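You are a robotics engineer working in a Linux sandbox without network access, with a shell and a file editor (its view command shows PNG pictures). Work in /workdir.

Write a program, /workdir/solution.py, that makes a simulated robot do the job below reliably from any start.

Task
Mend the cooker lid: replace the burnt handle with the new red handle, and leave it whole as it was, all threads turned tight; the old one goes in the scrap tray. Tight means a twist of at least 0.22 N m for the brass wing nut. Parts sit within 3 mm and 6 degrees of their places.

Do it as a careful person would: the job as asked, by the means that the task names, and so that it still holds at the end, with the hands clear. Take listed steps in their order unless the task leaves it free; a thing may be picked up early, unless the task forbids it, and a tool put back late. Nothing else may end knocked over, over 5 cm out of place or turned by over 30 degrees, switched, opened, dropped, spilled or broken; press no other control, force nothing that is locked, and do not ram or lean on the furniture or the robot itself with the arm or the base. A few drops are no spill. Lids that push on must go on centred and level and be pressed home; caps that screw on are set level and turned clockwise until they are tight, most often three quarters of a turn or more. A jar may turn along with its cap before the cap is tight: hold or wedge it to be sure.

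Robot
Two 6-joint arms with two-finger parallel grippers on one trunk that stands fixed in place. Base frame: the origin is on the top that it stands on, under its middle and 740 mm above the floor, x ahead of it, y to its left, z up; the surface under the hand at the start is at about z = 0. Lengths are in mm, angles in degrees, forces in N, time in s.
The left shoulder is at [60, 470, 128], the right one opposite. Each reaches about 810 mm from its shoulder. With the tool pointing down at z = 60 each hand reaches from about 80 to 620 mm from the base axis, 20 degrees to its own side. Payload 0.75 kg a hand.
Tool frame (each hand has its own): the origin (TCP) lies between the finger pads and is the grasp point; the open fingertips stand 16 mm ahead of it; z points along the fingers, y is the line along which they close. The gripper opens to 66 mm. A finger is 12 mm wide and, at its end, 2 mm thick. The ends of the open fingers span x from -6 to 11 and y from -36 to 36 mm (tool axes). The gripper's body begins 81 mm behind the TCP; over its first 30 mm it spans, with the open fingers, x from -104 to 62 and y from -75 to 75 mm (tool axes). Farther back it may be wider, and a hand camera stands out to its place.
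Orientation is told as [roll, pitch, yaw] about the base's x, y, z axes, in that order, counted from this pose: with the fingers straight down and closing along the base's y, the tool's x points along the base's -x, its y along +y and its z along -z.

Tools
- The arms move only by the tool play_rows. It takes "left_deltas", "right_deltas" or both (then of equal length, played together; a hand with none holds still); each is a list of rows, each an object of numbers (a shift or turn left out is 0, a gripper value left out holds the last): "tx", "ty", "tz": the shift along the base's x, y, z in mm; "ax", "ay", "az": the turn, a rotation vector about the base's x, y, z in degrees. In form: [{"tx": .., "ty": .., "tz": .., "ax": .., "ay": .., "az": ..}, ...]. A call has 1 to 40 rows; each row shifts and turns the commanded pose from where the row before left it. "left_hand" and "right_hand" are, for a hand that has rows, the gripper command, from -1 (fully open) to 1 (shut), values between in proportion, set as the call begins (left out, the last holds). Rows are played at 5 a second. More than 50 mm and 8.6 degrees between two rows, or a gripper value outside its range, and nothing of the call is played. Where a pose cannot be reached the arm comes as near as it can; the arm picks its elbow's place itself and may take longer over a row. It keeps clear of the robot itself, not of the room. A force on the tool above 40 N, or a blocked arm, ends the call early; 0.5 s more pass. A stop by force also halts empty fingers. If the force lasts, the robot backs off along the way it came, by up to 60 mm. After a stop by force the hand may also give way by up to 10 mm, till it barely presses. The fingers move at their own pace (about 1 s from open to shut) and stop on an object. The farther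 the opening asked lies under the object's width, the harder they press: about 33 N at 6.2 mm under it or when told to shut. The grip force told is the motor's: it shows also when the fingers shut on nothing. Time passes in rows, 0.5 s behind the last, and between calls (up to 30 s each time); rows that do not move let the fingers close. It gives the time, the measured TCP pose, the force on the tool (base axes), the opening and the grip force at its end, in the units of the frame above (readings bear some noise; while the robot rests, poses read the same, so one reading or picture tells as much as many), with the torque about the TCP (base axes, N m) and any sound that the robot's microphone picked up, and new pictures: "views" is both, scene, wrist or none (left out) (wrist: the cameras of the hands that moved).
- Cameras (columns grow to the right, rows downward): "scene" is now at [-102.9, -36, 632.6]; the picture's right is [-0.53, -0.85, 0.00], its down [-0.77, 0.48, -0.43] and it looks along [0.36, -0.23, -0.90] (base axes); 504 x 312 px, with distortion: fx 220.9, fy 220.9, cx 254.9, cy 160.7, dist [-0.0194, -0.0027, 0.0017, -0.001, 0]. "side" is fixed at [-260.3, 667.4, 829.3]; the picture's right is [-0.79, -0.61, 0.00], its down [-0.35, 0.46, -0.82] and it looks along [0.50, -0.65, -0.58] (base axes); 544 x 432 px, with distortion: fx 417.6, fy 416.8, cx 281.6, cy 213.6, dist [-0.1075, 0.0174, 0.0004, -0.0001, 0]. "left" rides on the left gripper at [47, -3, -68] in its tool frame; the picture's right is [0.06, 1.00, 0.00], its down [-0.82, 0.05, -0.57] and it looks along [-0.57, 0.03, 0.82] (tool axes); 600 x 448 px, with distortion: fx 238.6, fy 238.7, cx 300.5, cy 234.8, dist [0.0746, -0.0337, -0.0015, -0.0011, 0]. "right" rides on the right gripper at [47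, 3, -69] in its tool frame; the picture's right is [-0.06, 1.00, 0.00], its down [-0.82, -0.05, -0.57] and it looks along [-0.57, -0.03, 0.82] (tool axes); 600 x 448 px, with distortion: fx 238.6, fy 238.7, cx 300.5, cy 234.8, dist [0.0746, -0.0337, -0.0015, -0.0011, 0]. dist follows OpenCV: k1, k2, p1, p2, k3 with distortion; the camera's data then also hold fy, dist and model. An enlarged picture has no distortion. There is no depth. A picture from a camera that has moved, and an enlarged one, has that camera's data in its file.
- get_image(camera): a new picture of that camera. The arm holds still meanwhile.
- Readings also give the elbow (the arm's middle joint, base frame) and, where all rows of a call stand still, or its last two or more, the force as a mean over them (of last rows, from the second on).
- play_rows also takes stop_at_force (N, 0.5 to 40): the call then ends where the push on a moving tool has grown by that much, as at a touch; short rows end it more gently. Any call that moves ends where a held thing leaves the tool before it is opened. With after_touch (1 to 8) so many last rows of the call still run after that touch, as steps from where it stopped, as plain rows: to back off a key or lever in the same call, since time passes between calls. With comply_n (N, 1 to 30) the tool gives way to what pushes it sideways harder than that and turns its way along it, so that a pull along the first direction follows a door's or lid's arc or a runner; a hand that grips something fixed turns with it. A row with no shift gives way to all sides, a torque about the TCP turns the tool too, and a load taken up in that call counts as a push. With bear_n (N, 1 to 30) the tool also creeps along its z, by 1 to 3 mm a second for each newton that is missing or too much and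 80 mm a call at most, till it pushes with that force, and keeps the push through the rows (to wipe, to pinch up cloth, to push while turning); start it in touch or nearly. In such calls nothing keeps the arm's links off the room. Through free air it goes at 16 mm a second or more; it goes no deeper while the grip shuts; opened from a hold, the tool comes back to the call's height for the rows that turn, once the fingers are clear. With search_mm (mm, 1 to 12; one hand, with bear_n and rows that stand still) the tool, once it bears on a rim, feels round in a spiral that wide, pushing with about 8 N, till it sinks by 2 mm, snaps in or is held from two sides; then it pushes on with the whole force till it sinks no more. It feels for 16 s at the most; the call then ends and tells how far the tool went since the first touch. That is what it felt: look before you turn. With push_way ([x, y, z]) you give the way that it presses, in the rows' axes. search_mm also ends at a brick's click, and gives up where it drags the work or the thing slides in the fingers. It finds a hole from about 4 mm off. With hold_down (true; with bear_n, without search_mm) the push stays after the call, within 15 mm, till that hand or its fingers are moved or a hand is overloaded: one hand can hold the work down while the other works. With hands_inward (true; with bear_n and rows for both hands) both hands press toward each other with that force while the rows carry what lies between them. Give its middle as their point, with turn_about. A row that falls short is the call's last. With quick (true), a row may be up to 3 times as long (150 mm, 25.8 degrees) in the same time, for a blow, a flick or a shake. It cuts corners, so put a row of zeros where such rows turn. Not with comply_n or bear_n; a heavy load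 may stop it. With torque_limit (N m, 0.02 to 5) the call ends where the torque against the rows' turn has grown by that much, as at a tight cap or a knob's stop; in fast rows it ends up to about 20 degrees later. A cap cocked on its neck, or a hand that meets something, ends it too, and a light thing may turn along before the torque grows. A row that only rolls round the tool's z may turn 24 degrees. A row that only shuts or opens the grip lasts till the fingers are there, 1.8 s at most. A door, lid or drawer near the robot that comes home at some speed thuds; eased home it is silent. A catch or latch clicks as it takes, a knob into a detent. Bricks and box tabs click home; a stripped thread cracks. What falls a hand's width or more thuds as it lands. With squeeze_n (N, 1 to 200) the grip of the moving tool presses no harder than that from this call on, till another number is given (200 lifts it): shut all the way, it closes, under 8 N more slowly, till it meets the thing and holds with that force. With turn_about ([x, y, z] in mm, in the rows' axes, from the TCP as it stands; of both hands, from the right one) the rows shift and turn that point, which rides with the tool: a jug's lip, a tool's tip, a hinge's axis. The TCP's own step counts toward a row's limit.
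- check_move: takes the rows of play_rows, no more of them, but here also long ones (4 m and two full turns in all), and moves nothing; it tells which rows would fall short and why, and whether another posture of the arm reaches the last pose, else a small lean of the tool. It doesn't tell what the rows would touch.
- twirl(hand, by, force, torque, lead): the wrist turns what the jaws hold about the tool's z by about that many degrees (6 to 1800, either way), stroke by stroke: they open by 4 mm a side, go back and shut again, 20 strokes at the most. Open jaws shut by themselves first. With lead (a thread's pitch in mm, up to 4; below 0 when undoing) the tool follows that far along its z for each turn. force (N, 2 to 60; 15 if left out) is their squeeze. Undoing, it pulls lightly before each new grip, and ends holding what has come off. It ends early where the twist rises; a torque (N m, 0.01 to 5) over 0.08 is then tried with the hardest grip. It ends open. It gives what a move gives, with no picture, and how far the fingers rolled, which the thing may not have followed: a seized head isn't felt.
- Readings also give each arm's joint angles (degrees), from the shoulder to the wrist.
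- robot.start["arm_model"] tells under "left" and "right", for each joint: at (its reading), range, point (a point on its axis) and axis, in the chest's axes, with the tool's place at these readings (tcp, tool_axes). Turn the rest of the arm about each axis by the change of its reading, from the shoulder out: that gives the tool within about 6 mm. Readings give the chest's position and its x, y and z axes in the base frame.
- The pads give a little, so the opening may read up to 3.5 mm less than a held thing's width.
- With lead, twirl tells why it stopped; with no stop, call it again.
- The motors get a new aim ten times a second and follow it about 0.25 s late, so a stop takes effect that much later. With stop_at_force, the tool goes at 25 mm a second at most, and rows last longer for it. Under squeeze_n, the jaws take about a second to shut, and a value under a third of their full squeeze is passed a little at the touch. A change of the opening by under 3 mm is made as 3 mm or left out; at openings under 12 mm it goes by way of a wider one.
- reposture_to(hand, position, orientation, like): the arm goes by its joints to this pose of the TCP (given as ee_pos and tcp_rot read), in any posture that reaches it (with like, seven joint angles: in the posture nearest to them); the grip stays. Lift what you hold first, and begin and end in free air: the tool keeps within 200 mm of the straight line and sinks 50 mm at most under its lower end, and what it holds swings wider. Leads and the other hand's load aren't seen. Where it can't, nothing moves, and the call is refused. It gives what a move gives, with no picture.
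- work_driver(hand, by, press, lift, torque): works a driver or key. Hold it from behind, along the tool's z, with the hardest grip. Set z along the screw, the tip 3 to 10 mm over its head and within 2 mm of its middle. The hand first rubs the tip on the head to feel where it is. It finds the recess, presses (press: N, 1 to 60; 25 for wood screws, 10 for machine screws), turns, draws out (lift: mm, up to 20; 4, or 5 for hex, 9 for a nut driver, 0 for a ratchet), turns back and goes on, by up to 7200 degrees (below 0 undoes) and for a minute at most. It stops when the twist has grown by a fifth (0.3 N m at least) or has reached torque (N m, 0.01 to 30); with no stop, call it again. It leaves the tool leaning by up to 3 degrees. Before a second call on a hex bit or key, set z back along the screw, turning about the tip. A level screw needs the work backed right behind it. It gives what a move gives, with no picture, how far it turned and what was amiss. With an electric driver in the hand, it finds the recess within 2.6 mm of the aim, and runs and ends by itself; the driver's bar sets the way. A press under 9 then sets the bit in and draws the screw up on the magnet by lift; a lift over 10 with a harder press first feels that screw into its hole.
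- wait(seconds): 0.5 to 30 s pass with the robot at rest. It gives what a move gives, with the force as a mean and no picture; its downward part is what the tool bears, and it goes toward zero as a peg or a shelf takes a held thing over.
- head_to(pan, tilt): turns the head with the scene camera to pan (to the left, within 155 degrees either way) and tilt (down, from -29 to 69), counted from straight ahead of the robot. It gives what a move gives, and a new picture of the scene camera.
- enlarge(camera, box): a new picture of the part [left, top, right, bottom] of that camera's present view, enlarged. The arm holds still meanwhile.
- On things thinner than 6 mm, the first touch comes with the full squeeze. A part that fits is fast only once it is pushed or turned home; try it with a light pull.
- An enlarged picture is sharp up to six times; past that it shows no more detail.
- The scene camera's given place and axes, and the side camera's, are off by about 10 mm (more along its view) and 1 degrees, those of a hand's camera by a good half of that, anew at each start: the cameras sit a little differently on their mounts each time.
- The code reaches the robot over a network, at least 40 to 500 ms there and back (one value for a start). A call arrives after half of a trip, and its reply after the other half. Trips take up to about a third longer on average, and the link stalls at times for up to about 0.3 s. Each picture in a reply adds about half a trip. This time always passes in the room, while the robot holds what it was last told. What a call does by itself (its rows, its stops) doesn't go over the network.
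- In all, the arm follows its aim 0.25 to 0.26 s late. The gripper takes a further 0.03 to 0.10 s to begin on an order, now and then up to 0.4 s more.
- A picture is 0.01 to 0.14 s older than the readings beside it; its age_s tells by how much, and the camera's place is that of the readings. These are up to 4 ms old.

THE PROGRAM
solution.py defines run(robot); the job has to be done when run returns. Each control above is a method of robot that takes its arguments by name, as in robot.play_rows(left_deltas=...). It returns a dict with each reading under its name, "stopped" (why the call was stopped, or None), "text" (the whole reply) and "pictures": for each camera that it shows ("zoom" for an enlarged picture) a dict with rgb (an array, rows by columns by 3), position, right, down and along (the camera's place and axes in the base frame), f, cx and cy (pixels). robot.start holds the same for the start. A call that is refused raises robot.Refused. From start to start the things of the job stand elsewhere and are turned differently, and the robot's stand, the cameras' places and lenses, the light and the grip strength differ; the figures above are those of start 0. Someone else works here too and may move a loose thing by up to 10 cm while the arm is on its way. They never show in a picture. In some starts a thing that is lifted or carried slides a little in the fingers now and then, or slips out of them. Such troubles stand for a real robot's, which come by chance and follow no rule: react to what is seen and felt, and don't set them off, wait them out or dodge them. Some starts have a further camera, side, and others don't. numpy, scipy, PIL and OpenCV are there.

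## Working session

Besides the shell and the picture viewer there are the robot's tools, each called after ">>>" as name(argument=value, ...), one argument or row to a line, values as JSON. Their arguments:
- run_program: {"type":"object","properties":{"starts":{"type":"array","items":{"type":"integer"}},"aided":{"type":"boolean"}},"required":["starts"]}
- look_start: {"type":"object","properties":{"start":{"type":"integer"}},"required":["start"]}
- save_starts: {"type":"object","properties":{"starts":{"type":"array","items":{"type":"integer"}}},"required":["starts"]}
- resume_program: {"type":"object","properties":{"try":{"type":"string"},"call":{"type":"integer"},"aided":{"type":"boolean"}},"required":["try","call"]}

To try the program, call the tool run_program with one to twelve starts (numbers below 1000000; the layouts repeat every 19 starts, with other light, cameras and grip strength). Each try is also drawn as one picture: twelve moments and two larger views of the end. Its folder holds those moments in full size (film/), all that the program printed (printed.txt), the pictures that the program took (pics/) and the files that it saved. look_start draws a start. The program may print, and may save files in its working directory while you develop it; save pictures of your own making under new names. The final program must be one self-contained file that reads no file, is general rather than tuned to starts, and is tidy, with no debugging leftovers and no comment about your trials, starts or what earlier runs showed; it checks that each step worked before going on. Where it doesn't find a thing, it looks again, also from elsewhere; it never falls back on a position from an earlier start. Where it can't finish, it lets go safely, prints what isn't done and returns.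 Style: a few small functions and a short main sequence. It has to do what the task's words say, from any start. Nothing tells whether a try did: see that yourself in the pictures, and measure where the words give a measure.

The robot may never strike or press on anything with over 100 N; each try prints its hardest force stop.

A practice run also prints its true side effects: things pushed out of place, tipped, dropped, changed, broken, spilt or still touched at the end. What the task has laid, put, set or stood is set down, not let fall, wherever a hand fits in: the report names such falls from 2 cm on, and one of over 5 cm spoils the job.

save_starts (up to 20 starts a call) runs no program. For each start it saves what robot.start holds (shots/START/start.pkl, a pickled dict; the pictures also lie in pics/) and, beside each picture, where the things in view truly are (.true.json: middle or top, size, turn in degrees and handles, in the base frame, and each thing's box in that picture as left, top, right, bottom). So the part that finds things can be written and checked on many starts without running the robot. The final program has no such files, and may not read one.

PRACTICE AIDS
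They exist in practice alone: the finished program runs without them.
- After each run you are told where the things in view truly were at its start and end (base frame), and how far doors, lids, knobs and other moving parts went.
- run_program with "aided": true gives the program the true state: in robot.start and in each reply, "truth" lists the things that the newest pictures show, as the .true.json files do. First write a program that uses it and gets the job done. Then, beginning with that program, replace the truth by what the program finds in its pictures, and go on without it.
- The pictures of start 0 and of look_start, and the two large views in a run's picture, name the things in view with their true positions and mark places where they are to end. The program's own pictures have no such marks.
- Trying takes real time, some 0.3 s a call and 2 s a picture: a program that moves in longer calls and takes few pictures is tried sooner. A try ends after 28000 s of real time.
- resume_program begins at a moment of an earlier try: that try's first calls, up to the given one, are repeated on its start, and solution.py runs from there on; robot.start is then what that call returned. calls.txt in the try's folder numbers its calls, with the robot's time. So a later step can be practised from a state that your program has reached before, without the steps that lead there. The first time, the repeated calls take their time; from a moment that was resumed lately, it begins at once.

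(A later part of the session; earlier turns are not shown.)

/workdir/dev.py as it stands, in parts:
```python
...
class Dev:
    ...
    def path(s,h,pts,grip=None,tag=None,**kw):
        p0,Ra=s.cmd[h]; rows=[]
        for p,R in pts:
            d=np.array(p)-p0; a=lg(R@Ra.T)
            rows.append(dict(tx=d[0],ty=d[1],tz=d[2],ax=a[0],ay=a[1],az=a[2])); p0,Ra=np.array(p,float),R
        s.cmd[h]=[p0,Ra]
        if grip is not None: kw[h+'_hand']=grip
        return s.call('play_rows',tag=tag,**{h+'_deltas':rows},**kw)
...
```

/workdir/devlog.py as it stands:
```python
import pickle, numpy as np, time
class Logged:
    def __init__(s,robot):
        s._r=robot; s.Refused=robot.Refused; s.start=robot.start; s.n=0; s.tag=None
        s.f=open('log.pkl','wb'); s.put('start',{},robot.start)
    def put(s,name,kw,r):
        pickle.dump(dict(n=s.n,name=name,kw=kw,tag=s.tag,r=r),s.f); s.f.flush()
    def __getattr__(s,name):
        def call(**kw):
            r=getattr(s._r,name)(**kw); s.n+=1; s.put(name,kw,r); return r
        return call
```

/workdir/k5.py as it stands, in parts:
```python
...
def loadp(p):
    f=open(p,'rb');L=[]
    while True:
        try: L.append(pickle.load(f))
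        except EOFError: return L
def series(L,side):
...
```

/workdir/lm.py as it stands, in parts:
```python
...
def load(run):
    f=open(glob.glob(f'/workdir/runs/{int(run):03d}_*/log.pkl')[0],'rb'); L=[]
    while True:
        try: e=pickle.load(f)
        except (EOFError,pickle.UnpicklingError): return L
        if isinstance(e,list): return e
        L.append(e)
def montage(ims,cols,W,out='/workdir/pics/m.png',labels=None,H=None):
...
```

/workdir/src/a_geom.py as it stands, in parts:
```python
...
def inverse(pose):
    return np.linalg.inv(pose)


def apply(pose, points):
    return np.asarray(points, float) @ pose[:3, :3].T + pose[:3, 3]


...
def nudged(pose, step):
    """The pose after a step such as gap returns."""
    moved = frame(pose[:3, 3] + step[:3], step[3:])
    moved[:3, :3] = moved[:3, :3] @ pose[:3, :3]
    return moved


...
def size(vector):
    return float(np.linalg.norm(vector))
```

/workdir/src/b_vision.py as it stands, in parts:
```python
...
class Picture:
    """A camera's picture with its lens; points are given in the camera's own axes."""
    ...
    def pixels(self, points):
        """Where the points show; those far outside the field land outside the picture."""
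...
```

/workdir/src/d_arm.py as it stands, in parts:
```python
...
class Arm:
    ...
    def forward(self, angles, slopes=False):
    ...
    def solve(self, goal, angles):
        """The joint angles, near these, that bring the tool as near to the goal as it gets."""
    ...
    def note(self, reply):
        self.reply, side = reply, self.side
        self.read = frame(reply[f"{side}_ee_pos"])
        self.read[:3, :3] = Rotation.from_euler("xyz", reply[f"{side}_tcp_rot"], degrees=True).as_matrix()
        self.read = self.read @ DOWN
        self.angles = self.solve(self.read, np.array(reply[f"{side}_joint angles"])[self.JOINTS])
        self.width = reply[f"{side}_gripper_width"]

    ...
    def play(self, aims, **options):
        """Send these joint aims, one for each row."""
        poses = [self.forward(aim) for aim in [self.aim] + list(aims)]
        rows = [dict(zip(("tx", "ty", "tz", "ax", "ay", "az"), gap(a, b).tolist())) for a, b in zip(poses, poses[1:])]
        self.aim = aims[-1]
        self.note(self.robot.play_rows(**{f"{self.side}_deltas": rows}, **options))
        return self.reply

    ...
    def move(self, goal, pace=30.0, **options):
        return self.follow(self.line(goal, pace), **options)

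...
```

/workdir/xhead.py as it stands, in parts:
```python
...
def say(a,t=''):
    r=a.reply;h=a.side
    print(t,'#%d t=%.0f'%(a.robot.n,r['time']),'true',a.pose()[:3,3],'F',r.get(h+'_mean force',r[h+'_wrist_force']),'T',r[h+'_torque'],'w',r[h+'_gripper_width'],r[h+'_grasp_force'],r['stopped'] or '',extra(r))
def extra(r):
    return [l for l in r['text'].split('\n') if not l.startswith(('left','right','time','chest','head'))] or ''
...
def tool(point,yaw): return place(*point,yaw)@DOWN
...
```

View /workdir/runs/013_start2/film.png

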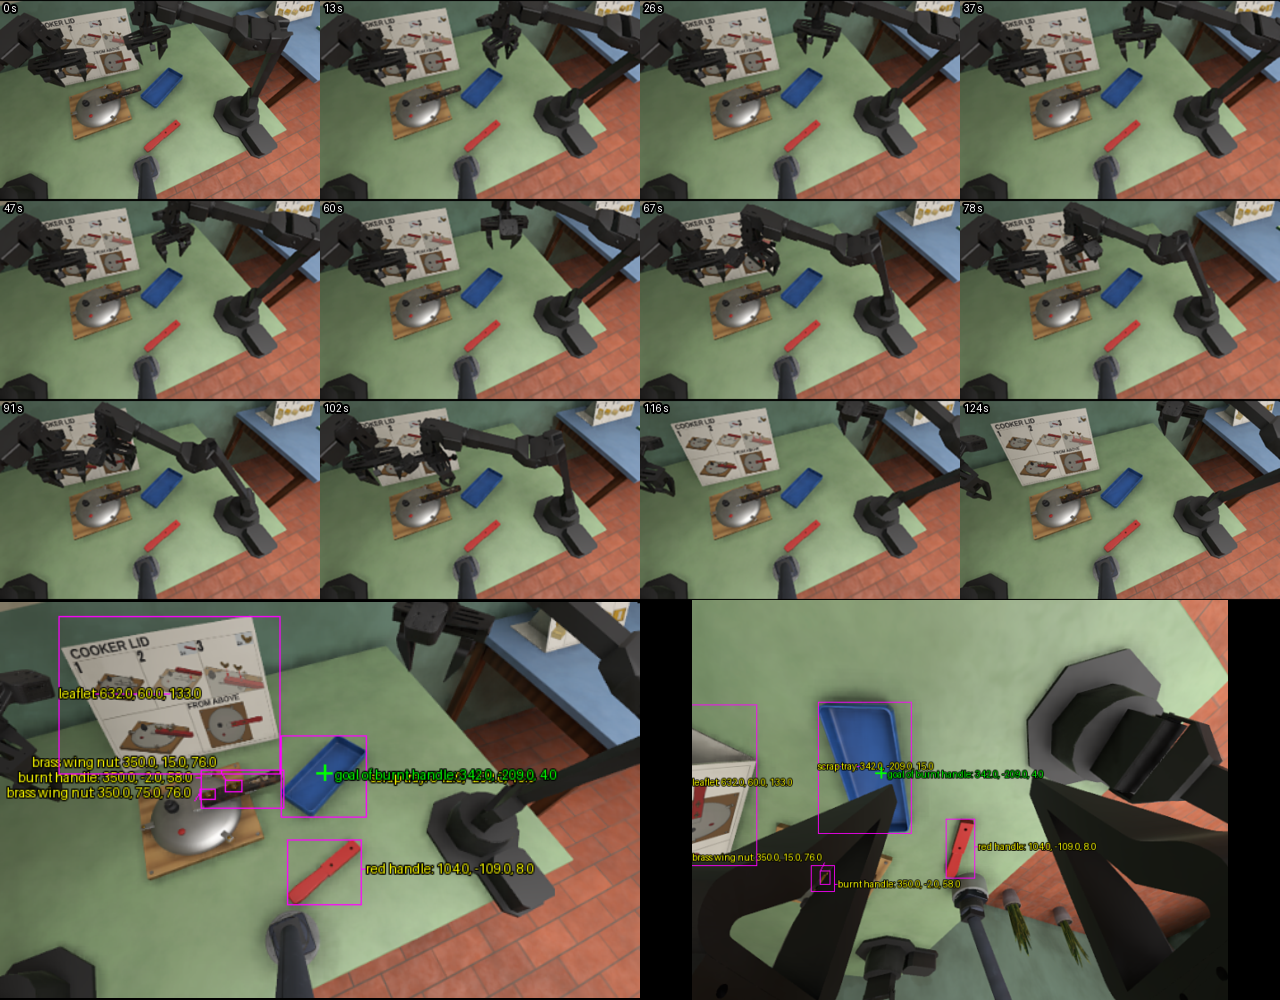

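```bash
cd /workdir && cat > k6.py <<'E'
from k5 import *
a,S=series(loadp('runs/013_start0/log.pkl'),'right')
for aim,q0,q,e in S:
    P=a.forward(q)
    print(e['n'],len(e['kw']['right_deltas']),'q',q.round(0),'dq',(q-q0).round(1),'aim-q',aim-q,'x',P[:2,0].round(1), extra(e['r']))
E
python3 k6.py | cut -c1-230
```

```text
1 1 q [ 18. -18.  85.  -0. 114.  18.] dq [-0.  -0.   0.   0.   0.   0.1] aim-q [ 0.01  0.04 -0.03 -0.   -0.01 -0.09] x [-1.  0.] 
2 8 q [42. -7. 93.  0. 94.  0.] dq [ 24.1  11.2   8.3   0.3 -20.3 -17.7] aim-q [ 0.51  0.59  0.1  -0.17 -0.31 -0.27] x [-0.7 -0.7] 
3 14 q [45. -4. 93. -1. 91. 99.] dq [ 3.4  3.4  0.3 -0.8 -2.6 98.5] aim-q [-0.22  0.15 -0.03  0.59 -0.79 -0.1 ] x [-0.6  0.8] 
4 3 q [44. -6. 92. -1. 96. 80.] dq [ -1.6  -2.9  -1.    0.    5.3 -19.2] aim-q [-0.69 -1.43 -0.66  0.58 -0.02 -0.92] x [-0.8  0.6] 
5 2 q [40. -7. 93. -0. 96. 87.] dq [-4.2 -0.9  0.7  0.1 -0.3  7.4] aim-q [-0.59 -1.32  0.25  0.47 -0.48  0.1 ] x [-0.7  0.7] 
6 2 q [46. -6. 94. -1. 92. 78.] dq [ 6.1  1.1  1.5 -0.1 -4.4 -9.1] aim-q [-0.37  0.65 -0.21  0.55 -0.2  -0.98] x [-0.8  0.5] 
7 7 q [ 45.  -9. 100.  -0.  90.  26.] dq [ -1.1  -2.3   5.1   0.5  -1.5 -52.3] aim-q [-0.46 -0.91 -0.2   0.07  0.08 -0.96] x [-0.9 -0.3] 
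8 15 q [ 40.  -6.  93.  -0.  94. 130.] dq [ -4.4   2.8  -6.6  -0.4   3.7 104.6] aim-q [-0.58 -0.07 -0.11  0.5  -0.7   0.22] x [-0.  1.] 
9 7 q [42. -2. 88. -1. 95. 82.] dq [  1.3   4.1  -5.1  -0.1   0.7 -48.2] aim-q [-0.19  0.15 -0.42  0.58 -0.32 -0.65] x [-0.8  0.6] 
10 12 q [47. -4. 92.  0. 94. -3.] dq [  5.7  -2.3   4.1   0.7  -0.9 -84.9] aim-q [ 0.26 -1.39  0.1  -0.09 -0.23 -0.25] x [-0.6 -0.8] 
11 13 q [44. -4. 89. -1. 95. 88.] dq [-3.2  0.4 -2.8 -0.7  1.3 91.4] aim-q [-0.5   0.04 -0.13  0.6  -0.36  0.13] x [-0.7  0.7] 
12 13 q [45. -8. 97.  0. 93. -8.] dq [  1.1  -4.6   7.5   0.9  -2.3 -96. ] aim-q [ 0.43 -0.99 -0.04 -0.33 -0.04 -0.14] x [-0.6 -0.8] 
13 8 q [ 44.  -3.  89.   1.  95. -61.] dq [ -1.5   5.3  -7.9   0.3   2.1 -53.1] aim-q [ 0.21  0.   -0.24 -0.58 -0.3   0.13] x [ 0.2 -1. ] 
14 8 q [41. -3. 90.  0. 94. -5.] dq [-3.  -0.1  1.6 -0.4 -1.3 55.6] aim-q [-0.07 -0.76 -0.04 -0.2   0.07  0.21] x [-0.7 -0.7] 
15 9 q [47. -5. 91. -0. 95. 59.] dq [ 6.3 -2.2  0.9 -0.6  1.5 63.6] aim-q [-0.25 -1.2   0.24  0.4  -0.08 -0.24] x [-1.   0.2] 
16 13 q [ 46.  -5.  96.   0.  91. -34.] dq [ -0.7  -0.2   4.6   0.7  -4.1 -92.2] aim-q [ 0.05 -1.03  0.41 -0.28 -0.69 -0.15] x [-0.2 -1. ] 
17 4 q [ 43.  -1.  84.   0.  97. -40.] dq [ -3.7   4.  -11.4   0.2   6.4  -6.1] aim-q [ 0.15  0.29 -0.8  -0.47  0.19 -0.19] x [-0.1 -1. ] 
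18 7 q [ 41. -10.  96.   0.  95.   8.] dq [-2.  -8.2 11.7 -0.2 -2.6 47.7] aim-q [-0.07 -1.31  0.41 -0.24 -0.28  0.52] x [-0.8 -0.5] 
19 5 q [39. -6. 95. -0. 91. 39.] dq [-1.1  3.6 -0.7 -0.4 -3.7 31. ] aim-q [-0.3   0.57 -0.66  0.12 -0.4   0.22] x [-1. -0.] 
20 2 q [44. -2. 92. -0. 91. 36.] dq [ 4.3  3.7 -3.2 -0.2 -0.5 -3. ] aim-q [-0.15  0.94 -1.43  0.29  0.03 -0.7 ] x [-1.  -0.1] 
21 14 q [ 40.  -2.  90.   1.  94. -69.] dq [  -3.9   -0.1   -2.1    0.8    3.9 -104.8] aim-q [-0.11 -1.53 -0.56 -0.53 -0.02 -0.47] x [ 0.3 -0.9] 
22 12 q [44. -2. 86.  0. 97. 15.] dq [ 4.1  0.1 -4.5 -0.4  2.4 84.1] aim-q [ 0.09  0.18 -0.39 -0.1   0.13  0.24] x [-0.9 -0.5] 
23 9 q [ 40.  -5.  90.   0.  96. -47.] dq [ -4.   -2.8   4.6   0.3  -0.5 -62.6] aim-q [-0.1  -1.48  0.57 -0.45 -0.52 -0.61] x [-0. -1.] 
24 10 q [  38.   -5.   90.    0.   97. -121.] dq [ -2.1  -0.1  -0.5  -0.    1.1 -73.8] aim-q [-0.17 -1.11  0.3  -0.41 -1.05 -0.66] x [ 0.9 -0.4] 
25 17 q [ 62.  33.  47.   0. 100.  -0.] dq [ 23.9  38.3 -42.6  -0.    2.6 120.9] aim-q [ 0.21  0.32 -0.92 -0.36  0.37  0.26] x [-0.5 -0.9] 
26 10 q [ 62.  33.  49.   1. 101. -70.] dq [  0.1   0.    1.6   0.3   0.6 -70.2] aim-q [ 0.3  -2.57  0.51 -0.7  -0.42 -0.26] x [ 0.7 -0.7] 
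27 3 q [ 61.  29.  59.   1.  94. -88.] dq [ -0.8  -4.1  10.7   0.1  -6.4 -17.2] aim-q [ 0.1  -2.76  1.   -0.83 -0.98 -0.43] x [ 0.9 -0.5] 
28 7 q [ 64.  32.  50.   1.  98. -39.] dq [ 3.   3.4 -9.7 -0.2  4.2 48.9] aim-q [ 0.29 -0.27 -0.23 -0.64 -0.08  0.2 ] x [ 0.2 -1. ] 
29 4 q [ 61.  35.  41.   1. 105. -10.] dq [-2.8  2.4 -9.  -0.1  6.3 29. ] aim-q [-0.21  0.23 -1.02 -0.54  0.56  0.29] x [-0.3 -0.9] 
30 9 q [ 60.  35.  44.   1. 102. -76.] dq [ -1.1   0.    3.3   0.3  -2.6 -66.1] aim-q [-0.07 -1.16  1.18 -0.81 -1.02 -0.4 ] x [ 0.7 -0.7] 
31 12 q [  59.   35.   47.    0.  100. -159.] dq [ -1.    0.    2.6  -0.7  -2.1 -83.5] aim-q [-0.26 -1.77  2.38 -0.14 -2.19 -0.64] x [0.8 0.6] 
32 3 q [  64.   38.   37.    0.  107. -160.] dq [ 4.8  3.  -9.8 -0.1  6.9 -0.2] aim-q [-0.01 -1.6   2.29 -0.07 -2.4  -0.39] x [0.7 0.7] 
33 3 q [  63.   36.   45.    0.  103. -160.] dq [-1.3 -2.5  8.1  0.1 -3.7 -0.2] aim-q [-0.22 -3.6   2.31 -0.13 -2.32 -0.21] x [0.7 0.7] 
34 5 q [  62.   44.   25.    0.  112. -160.] dq [ -0.1   8.5 -19.4   0.    8.9  -0.2] aim-q [-0.06 -2.41  3.83 -0.13 -3.   -0.05] x [0.7 0.7] 
35 7 q [  62.   34.   53.    0.   97. -160.] dq [ -0.3  -9.9  27.2  -0.1 -15.3   0.1] aim-q [-0.31 -3.52  2.09  0.01 -2.12 -0.17] x [0.7 0.7] 
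36 3 q [  62.   33.   53.    0.   97. -143.] dq [ 0.1 -1.4  0.4  0.2  0.5 16.4] aim-q [ 0.27 -3.55  2.17 -0.2  -1.6   0.28] x [0.9 0.4] 
37 10 q [ 60.  50.  14.   1. 117. -86.] dq [ -1.9  17.  -39.2   0.7  20.   57.3] aim-q [ 0.05 -1.19  1.54 -0.86 -1.08  0.02] x [ 0.8 -0.5] 
38 3 q [ 62.  48.  22.   1. 113. -86.] dq [ 1.8 -1.8  8.6  0.2 -4.3  0.5] aim-q [ 0.41 -4.44  3.73 -1.03 -2.51 -0.44] x [ 0.8 -0.5] 
39 10 q [  64.   33.   53.    0.   98. -159.] dq [  1.7 -14.4  30.1  -0.6 -15.1 -73.9] aim-q [ 0.2  -3.59  2.41 -0.44 -2.63 -0.51] x [0.7 0.7] 
40 8 q [  63.   38.   41.    1.  102. -101.] dq [ -1.1   4.3 -11.2   0.1   4.2  58.4] aim-q [-0.1  -0.67  0.36 -0.52 -0.79  0.24] x [ 1.  -0.3] 
41 3 q [  61.   34.   45.    1.  104. -122.] dq [ -1.9  -4.    3.4   0.1   2.1 -20.9] aim-q [-0.01 -3.58  2.3  -0.57 -1.43 -0.51] x [1.  0.1] 
42 7 q [ 64.  36.  45.   1.  99. -71.] dq [ 2.7  2.2  0.8  0.  -4.9 50.5] aim-q [ 0.23 -0.07 -0.06 -0.59 -0.59  0.34] x [ 0.7 -0.7] 
43 11 q [63. 32. 55.  0. 95.  4.] dq [-0.2 -4.1  9.7 -0.3 -4.4 75.2] aim-q [-0.14 -2.44  0.32 -0.29  0.2   0.2 ] x [-0.5 -0.9] 
44 7 q [ 64.  42.  31.  -1. 108.  46.] dq [  0.5   9.7 -24.   -0.9  12.7  42.6] aim-q [-0.22 -0.01 -0.7   0.6   0.54  0.17] x [-1.  -0.3] 
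45 13 q [ 62.  34.  50.  -1.  99. 143.] dq [-2.1 -7.4 18.6 -0.  -8.2 97. ] aim-q [-0.48 -3.33  1.85  0.6  -1.77  0.15] x [-0.1  1. ] 
46 6 q [ 65.  43.  27.  -1. 111. 113.] dq [  3.1   8.6 -22.5  -0.1  11.9 -30. ] aim-q [-0.28 -1.94  3.11  0.69 -2.4  -0.73] x [-0.7  0.8] 
47 5 q [ 62.  36.  48.  -1. 100. 114.] dq [ -3.3  -7.2  20.2  -0.  -11.3   0.4] aim-q [-0.65 -3.03  1.28  0.73 -1.27 -0.31] x [-0.6  0.8] 
48 16 q [ 17. -18.  96.  -0. 103.   1.] dq [ -44.9  -53.9   48.     0.6    3.2 -113.3] aim-q [-0.35 -0.81  0.35  0.11  0.16 -0.55] x [-1.  -0.3] 
```

```bash
cd /workdir && cat > lay.py <<'E'
import json,glob,pickle,numpy as np
def layout(s):
    T={}
    for f in sorted(glob.glob(f'shots/{s}/pics/*.true.json')):
        d=json.load(open(f)); d=d if isinstance(d,list) else d.get('things',d)
        for t in d:
            k=t['name']
            if 'centre' in t: T.setdefault(k,t)
    return T
if __name__=='__main__':
  for s in range(19):
    T=layout(s); st=pickle.load(open(f'shots/{s}/start.pkl','rb'))
    f=lambda k:('%4d %4d %4d'%(*T[k]['centre'][:2],T[k]['yaw'])) if k in T else '      -       '
    b=T.get('burnt handle')
    print('%2d'%s,'A',b and (b['centre'][0],b['centre'][1]+77),'| red',f('red handle'),'| tray',f('scrap tray'),'| leaf',f('leaflet'),'| L',np.round(st['left_ee_pos']).astype(int),'R',np.round(st['right_ee_pos']).astype(int),list(st['pictures'])[-1][:2], round(st['right_tcp_rot'][2]),round(st['left_tcp_rot'][2]))
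  print(T['leaflet']); print(st['arm_model'])
E
python3 lay.py; python3 - <<'E'
import cv2,glob,numpy as np,sys
sys.path.insert(0,'/workdir')
from lm import montage
import pickle
ims=[pickle.load(open(f'/workdir/shots/{s}/start.pkl','rb'))['pictures']['scene']['rgb'] for s in range(19)]
montage(ims,4,480,labels=list(range(19)),H=298)
E
```

```text
 0 A (250.0, -75.0) | red   64 -147  -57 | tray  331 -407  -81 | leaf       -        | L [395 470 204] R [ 286 -397  351] si 0 0
 1 A (350.0, -75.0) | red  135 -194 -180 | tray  349 -359  -16 | leaf       -        | L [396 470 204] R [ 271 -356  346] si 0 0
 2 A (350.0, 75.0) | red  104 -109  108 | tray  342 -209  120 | leaf  632   60  -96 | L [329 131 244] R [ 324 -145  244] si 0 0
 3 A (250.0, 25.0) | red   74 -169  -38 | tray  340 -245   78 | leaf  523  151  -90 | L [290  12 243] R [ 309 -282  313] si 0 0
 4 A (300.0, 125.0) | red   46 -197 -133 | tray  345 -180  -85 | leaf  546   61  -91 | L [325 142 244] R [ 332 -124  244] si 0 0
 5 A (300.0, 25.0) | red  143 -200  -58 | tray  411 -313 -112 | leaf  584  225  -90 | L [352  47 242] R [ 399 -357  266] si 0 0
 6 A (250.0, 175.0) | red  177  -31 -133 | tray  150 -213 -161 | leaf  504  158  -84 | L [308 284 286] R [350 -55 242] si 0 0
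 7 A (350.0, 175.0) | red  148  -13   55 | tray  479  -93  -99 | leaf  621  276 -100 | L [300 189 280] R [350 -59 242] si 0 0
 8 A (300.0, 125.0) | red  144 -191   -1 | tray  448 -193  -74 | leaf  618  184  -86 | L [324 145 245] R [ 330 -128  244] si 0 0
 9 A (250.0, 25.0) | red  100 -204  132 | tray  356 -215  -88 | leaf  558  171  -97 | L [396 470 274] R [ 334 -252  279] si 0 0
10 A (300.0, 75.0) | red  153 -161  110 | tray  359 -256  -86 | leaf  538   41  -90 | L [338 106 244] R [ 348 -232  245] si 0 0
11 A (350.0, 175.0) | red  165 -136  135 | tray  455 -165  -63 | leaf  636  262  -98 | L [347 234 244] R [348 -65 242] si 0 0
12 A (350.0, -25.0) | red  105 -186  125 | tray  451 -318  -85 | leaf       -        | L [396 470 274] R [ 357 -361  278] si 0 0
13 A (300.0, 75.0) | red  205 -239    5 | tray  439 -268  -89 | leaf  555  146  -86 | L [287  46 280] R [ 294 -197  282] si 0 0
14 A (350.0, 75.0) | red   39 -148  -17 | tray  356 -182   75 | leaf  588  261  -85 | L [331 128 273] R [ 313 -167  244] si 0 0
15 A (350.0, -25.0) | red  109 -238 -101 | tray  335 -297   96 | leaf  636  135  -87 | L [396 470 240] R [ 374 -316  245] si 0 0
16 A (350.0, 25.0) | red  143 -164  110 | tray  293 -283  -84 | leaf  624   30  -96 | L [285  57 265] R [ 352 -226  245] si 0 0
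17 A (300.0, 75.0) | red  229 -234   54 | tray  449 -236 -103 | leaf  556  139  -94 | L [342  92 242] R [ 364 -264  245] si 0 0
18 A (350.0, 175.0) | red  191 -185  -87 | tray  415  -77  -55 | leaf  642  338  -84 | L [352 226 245] R [348 -66 242] si 0 0
{'name': 'leaflet', 'centre': [642.0, 338.0, 133.0], 'size': [420.0, 193.0, 265.0], 'yaw': -84.0, 'tilt': 0, 'foot_top_z': [0.0, 265.0], 'box': [206, 245, 561, 499]}
{'left': {'at': [39.9, 4.88, 0.01, 80.83, -0.06, 94.99, 39.78], 'range': [[-175.0, 175.0], [-104.0, 70.0], [0.0, 0.0], [2.0, 178.0], [-175.0, 175.0], [-105.0, 126.0], [-175.0, 175.0]], 'point': [[60.0, 470.0, -48.0], [60.0, 470.0, 0.0], [60.0, 470.0, 0.0], [125.1, 415.6, 293.9], [278.1, 287.6, 308.8], [354.6, 223.7, 316.3], [353.7, 224.6, 211.6]], 'axis': [[0.0, 0.0, -1.0], [0.6415, 0.7671, 0.0], [0.0, 0.0, 0.0], [0.6415, 0.7671, 0.0], [-0.765, 0.6397, -0.0747], [0.6414, 0.7672, 0.001], [0.0088, -0.0087, 0.9999]], 'slides': [False, False, False, False, False, False, False], 'tcp': [352.9, 225.4, 116.6], 'tool_axes': [[-1.0, 0.0012, 0.0081], [0.0013, 1.0, 0.0087], [-0.008, 0.0087, -0.9999]]}, 'right': {'at': [54.49, 33.69, 0.0, 37.43, -0.02, 109.87, 54.43], 'range': [[-175.0, 175.0], [-104.0, 70.0], [0.0, 0.0], [2.0, 178.0], [-175.0, 175.0], [-105.0, 126.0], [-175.0, 175.0]], 'point': [[60.0, -470.0, -48.0], [60.0, -470.0, 0.0], [60.0, -470.0, 0.0], [185.4, -294.2, 216.6], [295.3, -140.2, 281.4], [350.3, -63.1, 313.7], [349.3, -64.6, 209.0]], 'axis': [[0.0, 0.0, 1.0], [-0.814, 0.5808, 0.0], [0.0, 0.0, 0.0], [-0.814, 0.5808, 0.0], [0.5496, 0.7702, 0.3236], [-0.814, 0.5809, -0.0003], [-0.0097, -0.0142, -0.9999]], 'slides': [False, False, False, False, False, False, False], 'tcp': [348.4, -66.0, 114.0], 'tool_axes': [[-1.0, 0.0, 0.0089], [-0.0002, 0.9999, -0.0142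], [-0.0089, -0.0142, -0.9999]]}}
```

View /workdir/pics/m.png

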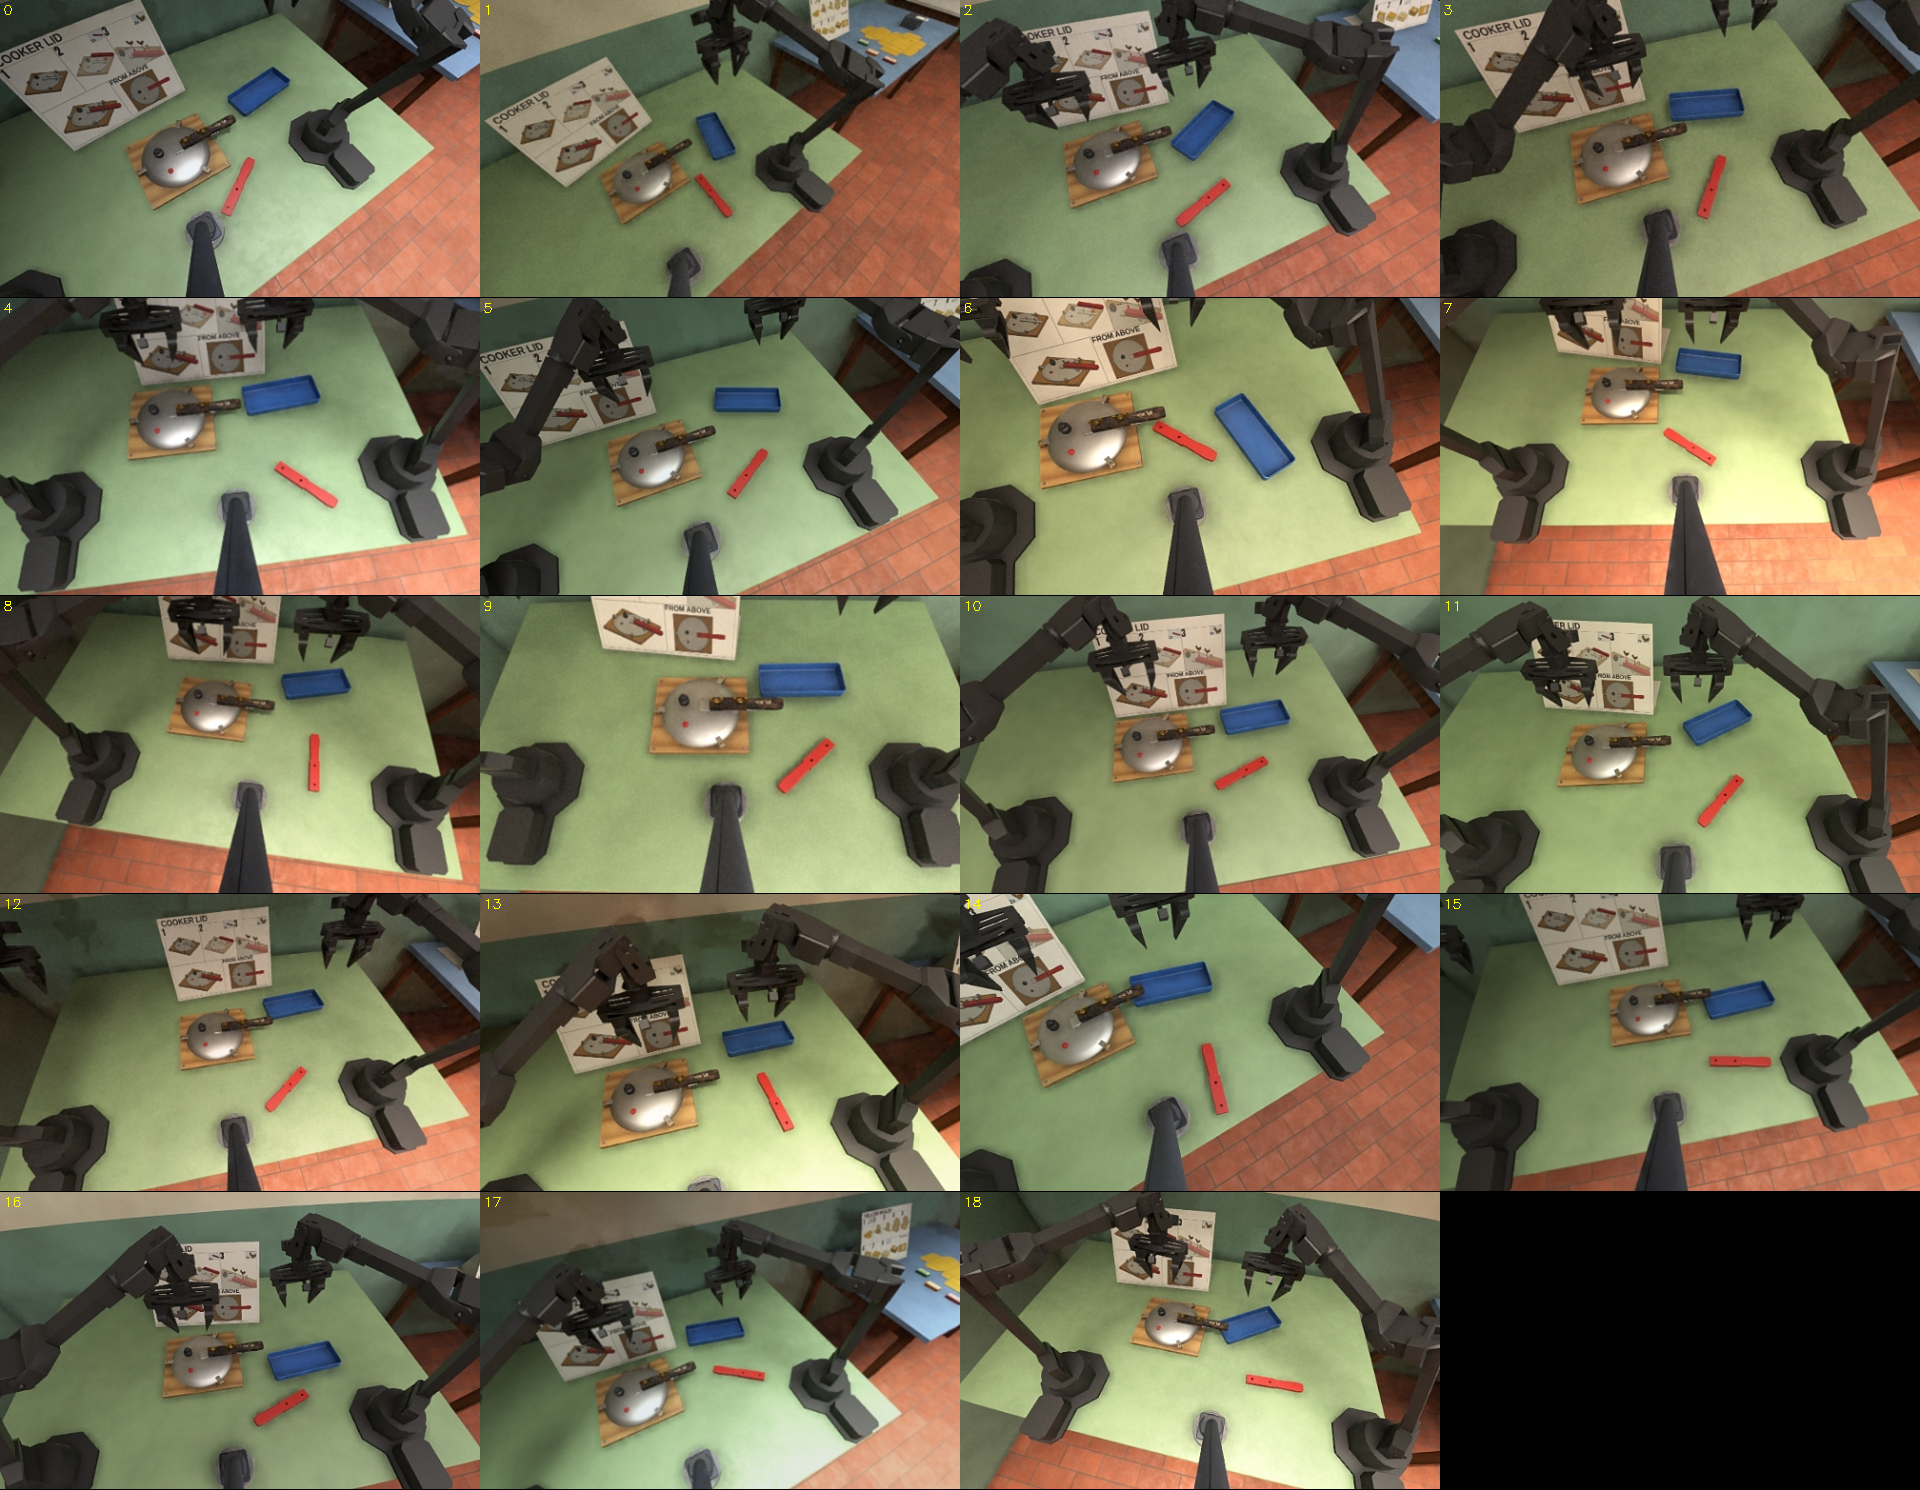

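```bash
cd /workdir && cat > solution.py <<'E'
exec(open('/workdir/xhead.py').read())
def run(robot):
    robot=Logged(robot); a=Arm(robot,'right')
    a.move(tool((250,-330,200),0)); a.move(tool((200,-300,120),0))
    out=[]
    for yaw in (-35,55,145):
        a.move(tool((200,-300,120),yaw)); a.play([a.aim]*2)
        r=robot.get_image(camera='side'); p=Picture(r['pictures']['side'])
        c=p.pixels(apply(inverse(p.pose),[apply(a.read,(0,0,-70))]))[0]
        r=robot.enlarge(camera='side',box=[int(c[0]-65),int(c[1]-52),int(c[0]+65),int(c[1]+52)])
        p=Picture(r['pictures']['zoom']); im=r['pictures']['zoom']['rgb'].copy()
        im=(255*(im/255.)**0.6).astype(np.uint8)
        for z in (-81,-111):
            px=p.pixels(apply(inverse(p.pose)@a.read,[(-104,-75,z),(62,-75,z),(62,75,z),(-104,75,z)])); cv2.polylines(im,[px.round().astype(np.int32)],True,(255,255,0),1)
        px=p.pixels(apply(inverse(p.pose)@a.read,[(0,0,0),(40,0,0)])); cv2.arrowedLine(im,tuple(px[0].astype(int)),tuple(px[1].astype(int)),(255,0,0),1)
        out.append(im)
    cv2.imwrite('/workdir/pics/m.png',np.hstack(out)[:,:,::-1])
E
```

```text
(no output)
```

>>> run_program(
  starts=[12],
  aided=true,
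)

```text
start 12: the program ran to its end; ended at 20 s after 14 calls; force stops 0; side effects: none; picture: runs/014_start12/film.png
truly, at the start (base frame, mm): red handle middle [105.0, -186.0, 8.0], turned 125.0 degrees; brass wing nut middle [350.0, -25.0, 76.0], turned -90.0 degrees; brass wing nut middle [350.0, -85.0, 76.0], turned -90.0 degrees; burnt handle middle [350.0, -102.0, 58.0], turned -90.0 degrees; scrap top [451.0, -318.0, 4.0], turned -85.0 degrees; scrap tray middle [451.0, -318.0, 15.0], turned -85.0 degrees
truly, at the end (base frame, mm): red handle middle [105.0, -186.0, 8.0], turned 125.0 degrees; brass wing nut middle [350.0, -25.0, 76.0], turned -90.0 degrees; brass wing nut middle [350.0, -85.0, 76.0], turned -90.0 degrees; burnt handle middle [350.0, -102.0, 58.0], turned -90.0 degrees; scrap top [451.0, -318.0, 4.0], turned -85.0 degrees; scrap tray middle [451.0, -318.0, 15.0], turned -85.0 degrees
```

View /workdir/pics/m.png

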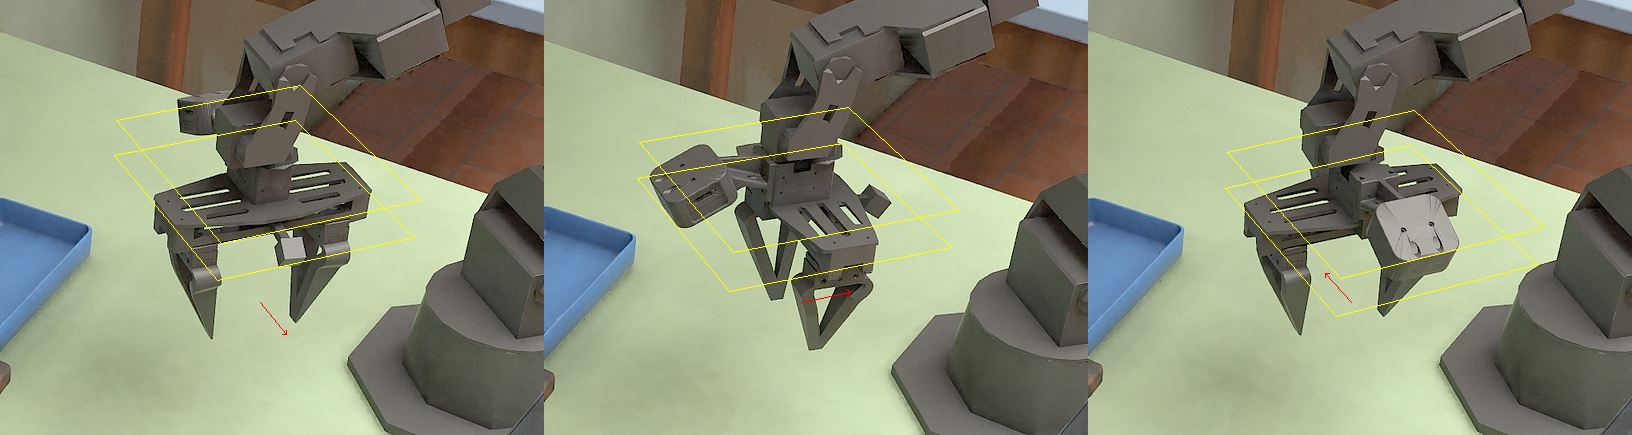

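```bash
cd /workdir && cat > k7.py <<'E'
from k5 import *
from scipy.optimize import least_squares
for d in sorted(glob.glob('runs/013_*')):
    L=loadp(d+'/log.pkl')[:25]; st=L[0]['r']
    class R: start=st
    a=Arm(R,'right'); p0=a.read.copy(); q00=a.angles.copy()
    Q=[];steps=[]
    for e in L[1:]:
        a.note(e['r']); Q.append(a.angles.copy()); steps.append([np.array([row[k] for k in('tx','ty','tz','ax','ay','az')]) for row in e['kw']['right_deltas']])
    Q=np.array(Q); dq=np.diff(np.vstack([q00,Q]),axis=0)
    def lag(x):
        cmd=nudged(p0,np.r_[0,0,0,x[:2],0]); out=[]
        for rows,q in zip(steps,Q):
            for r in rows: cmd=nudged(cmd,r)
            out.append(a.solve(cmd,q)-q)
        return np.array(out)
    def res(x,show=False):
        Y=lag(x); r=[]
        for j in range(6):
            use=(abs(dq[:,j])>0.5)|(j==3); use[:2]=False
            X=np.c_[np.ones(len(Q)),np.clip(dq[:,j]/0.3,-1,1)]
            if j in(3,4):
                g=[(lambda P,J:J[3:,j]@np.cross(P[:3,0],[0,0,-1]))(*a.forward(q,True)) for q in Q]; X=np.c_[X,g]
            c=np.linalg.lstsq(X[use],Y[use,j],rcond=None)[0]; r+=list(Y[use,j]-X[use]@c)
            if show: print('   j',j,c,'rms %.2f'%np.std(Y[use,j]-X[use]@c))
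        return np.array(r)
    s=least_squares(res,np.zeros(2),diff_step=None,x_scale=1,method='lm',jac=lambda x:np.column_stack([(res(x+0.05*u)-res(x))/0.05 for u in np.eye(2)]))
    print(d,'start rot',st['right_tcp_rot'],st['right_ee_pos'],'fitted command - measured',s.x); res(s.x,True)
E
python3 k7.py
```

```text
runs/013_start0 start rot [-0.2, 0.3, 0.0] [285.8, -397.4, 351.4] fitted command - measured [ 0.21 -0.61]
   j 0 [-0.1   0.18] rms 0.11
   j 1 [-0.7   0.86] rms 0.18
   j 2 [0.1  0.39] rms 0.26
   j 3 [0.03 0.04 0.04] rms 0.07
   j 4 [-0.64  0.19 -0.05] rms 0.19
   j 5 [-0.14  0.44] rms 0.21
runs/013_start1 start rot [-0.2, 0.2, -0.1] [270.7, -356.2, 346.1] fitted command - measured [ 0.31 -0.55]
   j 0 [-0.02  0.19] rms 0.11
   j 1 [-0.7   0.95] rms 0.15
   j 2 [0.14 0.43] rms 0.19
   j 3 [ 0.02 -0.01 -0.01] rms 0.12
   j 4 [-0.59  0.21 -0.01] rms 0.13
   j 5 [-0.05  0.36] rms 0.16
runs/013_start2 start rot [-0.5, 0.4, 0.1] [323.5, -145.1, 244.5] fitted command - measured [ 1.02 -0.82]
   j 0 [0.04 0.2 ] rms 0.11
   j 1 [-0.84  0.99] rms 0.20
   j 2 [1.15 0.47] rms 0.32
   j 3 [0.02 0.08 0.02] rms 0.11
   j 4 [-1.6   0.19  0.11] rms 0.25
   j 5 [-0.03  0.41] rms 0.16
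runs/013_start3 start rot [-0.2, 0.4, 0.1] [309.0, -281.7, 312.6] fitted command - measured [ 0.59 -0.77]
   j 0 [-0.05  0.15] rms 0.13
   j 1 [-0.74  0.93] rms 0.10
   j 2 [0.42 0.39] rms 0.18
   j 3 [0.05 0.07 0.06] rms 0.11
   j 4 [-0.94  0.15  0.07] rms 0.18
   j 5 [-0.1   0.34] rms 0.19
```

```bash
cd /workdir && cat > solution.py <<'E'
exec(open('/workdir/xhead.py').read())
def run(robot):
    robot=Logged(robot); rng=np.random.default_rng(1); data=[]
    arms={s:Arm(robot,s) for s in('right','left')}
    def park(side):
        a=arms[side]; s=1 if side=='left' else -1
        g=tool((330,s*420,230),0); q=a.solve(g,a.angles)
        r=robot.reposture_to(hand=side,position=g[:3,3].tolist(),orientation=[0,0,0],like=np.insert(q,2,0).tolist()); a.note(r); a.aim=q
        print(side,r[side+'_ee_pos'],r[side+'_tcp_rot'],r['time'],r['stopped'],extra(r))
    for side in arms: park(side)
    for side,s in (('right',-1),('left',1)):
        a=arms[side]
        def go(pose,q6,log=True):
            q=a.solve(pose,a.aim); q[5]=q6
            g=gap(a.forward(a.aim),a.forward(q))
            n=int(max(size(g[:3])/25,abs(q-a.aim).sum()/7.5))+1
            aims=[a.aim+(q-a.aim)*k/n for k in range(1,n+1)]; q0=a.angles.copy()
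            for i in range(0,n,40): a.play(aims[i:i+40])
            r=a.reply; data.append((side,a.aim.copy(),q0,a.angles.copy(),n,r[side+'_wrist_force'],r[side+'_torque'],r['stopped']))
        for c in ((200,s*300,150),(270,s*130,150),(300,s*40,150),(330,s*10,145)):
            go(tool(c,0),0)
            for k in range(16):
                go(tool(np.array(c)+rng.uniform(-1,1,3)*[15,15,20],0),np.clip(a.aim[5]+rng.uniform(-150,150)*(k%4==0)+rng.uniform(-5,5),-160,160))
        go(tool((330,s*420,230),0),0)
    pickle.dump(data,open('id.pkl','wb'))
E
```

```text
(no output)
```

>>> run_program(
  starts=[1,3,7],
  aided=true,
)

```text
start 1: the program ran to its end; ended at 251 s after 140 calls; force stops 0; side effects: none; picture: runs/015_start1/film.png
truly, at the start (base frame, mm): red handle middle [135.0, -194.0, 8.0], turned -180.0 degrees; brass wing nut middle [350.0, -75.0, 76.0], turned -90.0 degrees; brass wing nut middle [350.0, -135.0, 76.0], turned -90.0 degrees; burnt handle middle [350.0, -152.0, 58.0], turned -90.0 degrees; scrap top [349.0, -359.0, 4.0], turned -16.0 degrees; scrap tray middle [349.0, -359.0, 15.0], turned -16.0 degrees
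truly, at the end (base frame, mm): red handle middle [135.0, -194.0, 8.0], turned -180.0 degrees; brass wing nut middle [350.0, -75.0, 76.0], turned -90.0 degrees; brass wing nut middle [350.0, -135.0, 76.0], turned -90.0 degrees; burnt handle middle [350.0, -152.0, 58.0], turned -90.0 degrees; scrap top [349.0, -359.0, 4.0], turned -16.0 degrees; scrap tray middle [349.0, -359.0, 15.0], turned -16.0 degrees
right [328.9, -418.9, 231.6] [0.0, 0.0, 0.0] 1.2 None 
left [334.8, 420.7, 223.7] [0.3, 0.9, -0.2] 2.3 None

start 3: the program ran to its end; ended at 273 s after 140 calls; force stops 0; side effects: none; picture: runs/015_start3/film.png
truly, at the start (base frame, mm): red handle middle [74.0, -169.0, 8.0], turned -38.0 degrees; brass wing nut middle [250.0, 25.0, 76.0], turned -90.0 degrees; brass wing nut middle [250.0, -35.0, 76.0], turned -90.0 degrees; burnt handle middle [250.0, -52.0, 58.0], turned -90.0 degrees; scrap top [340.0, -245.0, 4.0], turned 78.0 degrees; scrap tray middle [340.0, -245.0, 15.0], turned 78.0 degrees; leaflet middle [523.0, 151.0, 133.0], turned -90.0 degrees
truly, at the end (base frame, mm): red handle middle [74.0, -169.0, 8.0], turned -38.0 degrees; brass wing nut middle [250.0, 25.0, 76.0], turned -90.0 degrees; brass wing nut middle [250.0, -35.0, 76.0], turned -90.0 degrees; burnt handle middle [250.0, -52.0, 58.0], turned -90.0 degrees; scrap top [340.0, -245.0, 4.0], turned 78.0 degrees; scrap tray middle [340.0, -245.0, 15.0], turned 78.0 degrees; leaflet middle [523.0, 151.0, 133.0], turned -90.0 degrees
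right [332.1, -417.6, 223.1] [-0.1, 1.5, 0.2] 1.4 None 
left [332.3, 418.0, 222.7] [0.2, 1.6, -0.2] 4.0 None

start 7: the program ran to its end; ended at 304 s after 140 calls; force stops 0; side effects: none; picture: runs/015_start7/film.png
truly, at the start (base frame, mm): red handle middle [148.0, -13.0, 8.0], turned 55.0 degrees; brass wing nut middle [350.0, 175.0, 76.0], turned -90.0 degrees; brass wing nut middle [350.0, 115.0, 76.0], turned -90.0 degrees; burnt handle middle [350.0, 98.0, 58.0], turned -90.0 degrees; scrap top [479.0, -93.0, 4.0], turned -99.0 degrees; scrap tray middle [479.0, -93.0, 15.0], turned -99.0 degrees; leaflet middle [621.0, 276.0, 133.0], turned -100.0 degrees
truly, at the end (base frame, mm): red handle middle [148.0, -13.0, 8.0], turned 55.0 degrees; brass wing nut middle [350.0, 175.0, 76.0], turned -90.0 degrees; brass wing nut middle [350.0, 115.0, 76.0], turned -90.0 degrees; burnt handle middle [350.0, 98.0, 58.0], turned -90.0 degrees; scrap top [479.0, -93.0, 4.0], turned -99.0 degrees; leaflet middle [621.0, 276.0, 133.0], turned -100.0 degrees; scrap tray middle [479.0, -93.0, 15.0], turned -99.0 degrees
right [331.9, -418.5, 223.5] [-0.2, 1.6, 0.0] 2.4 None 
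left [332.7, 418.5, 223.6] [0.2, 1.5, 0.1] 4.3 None
```

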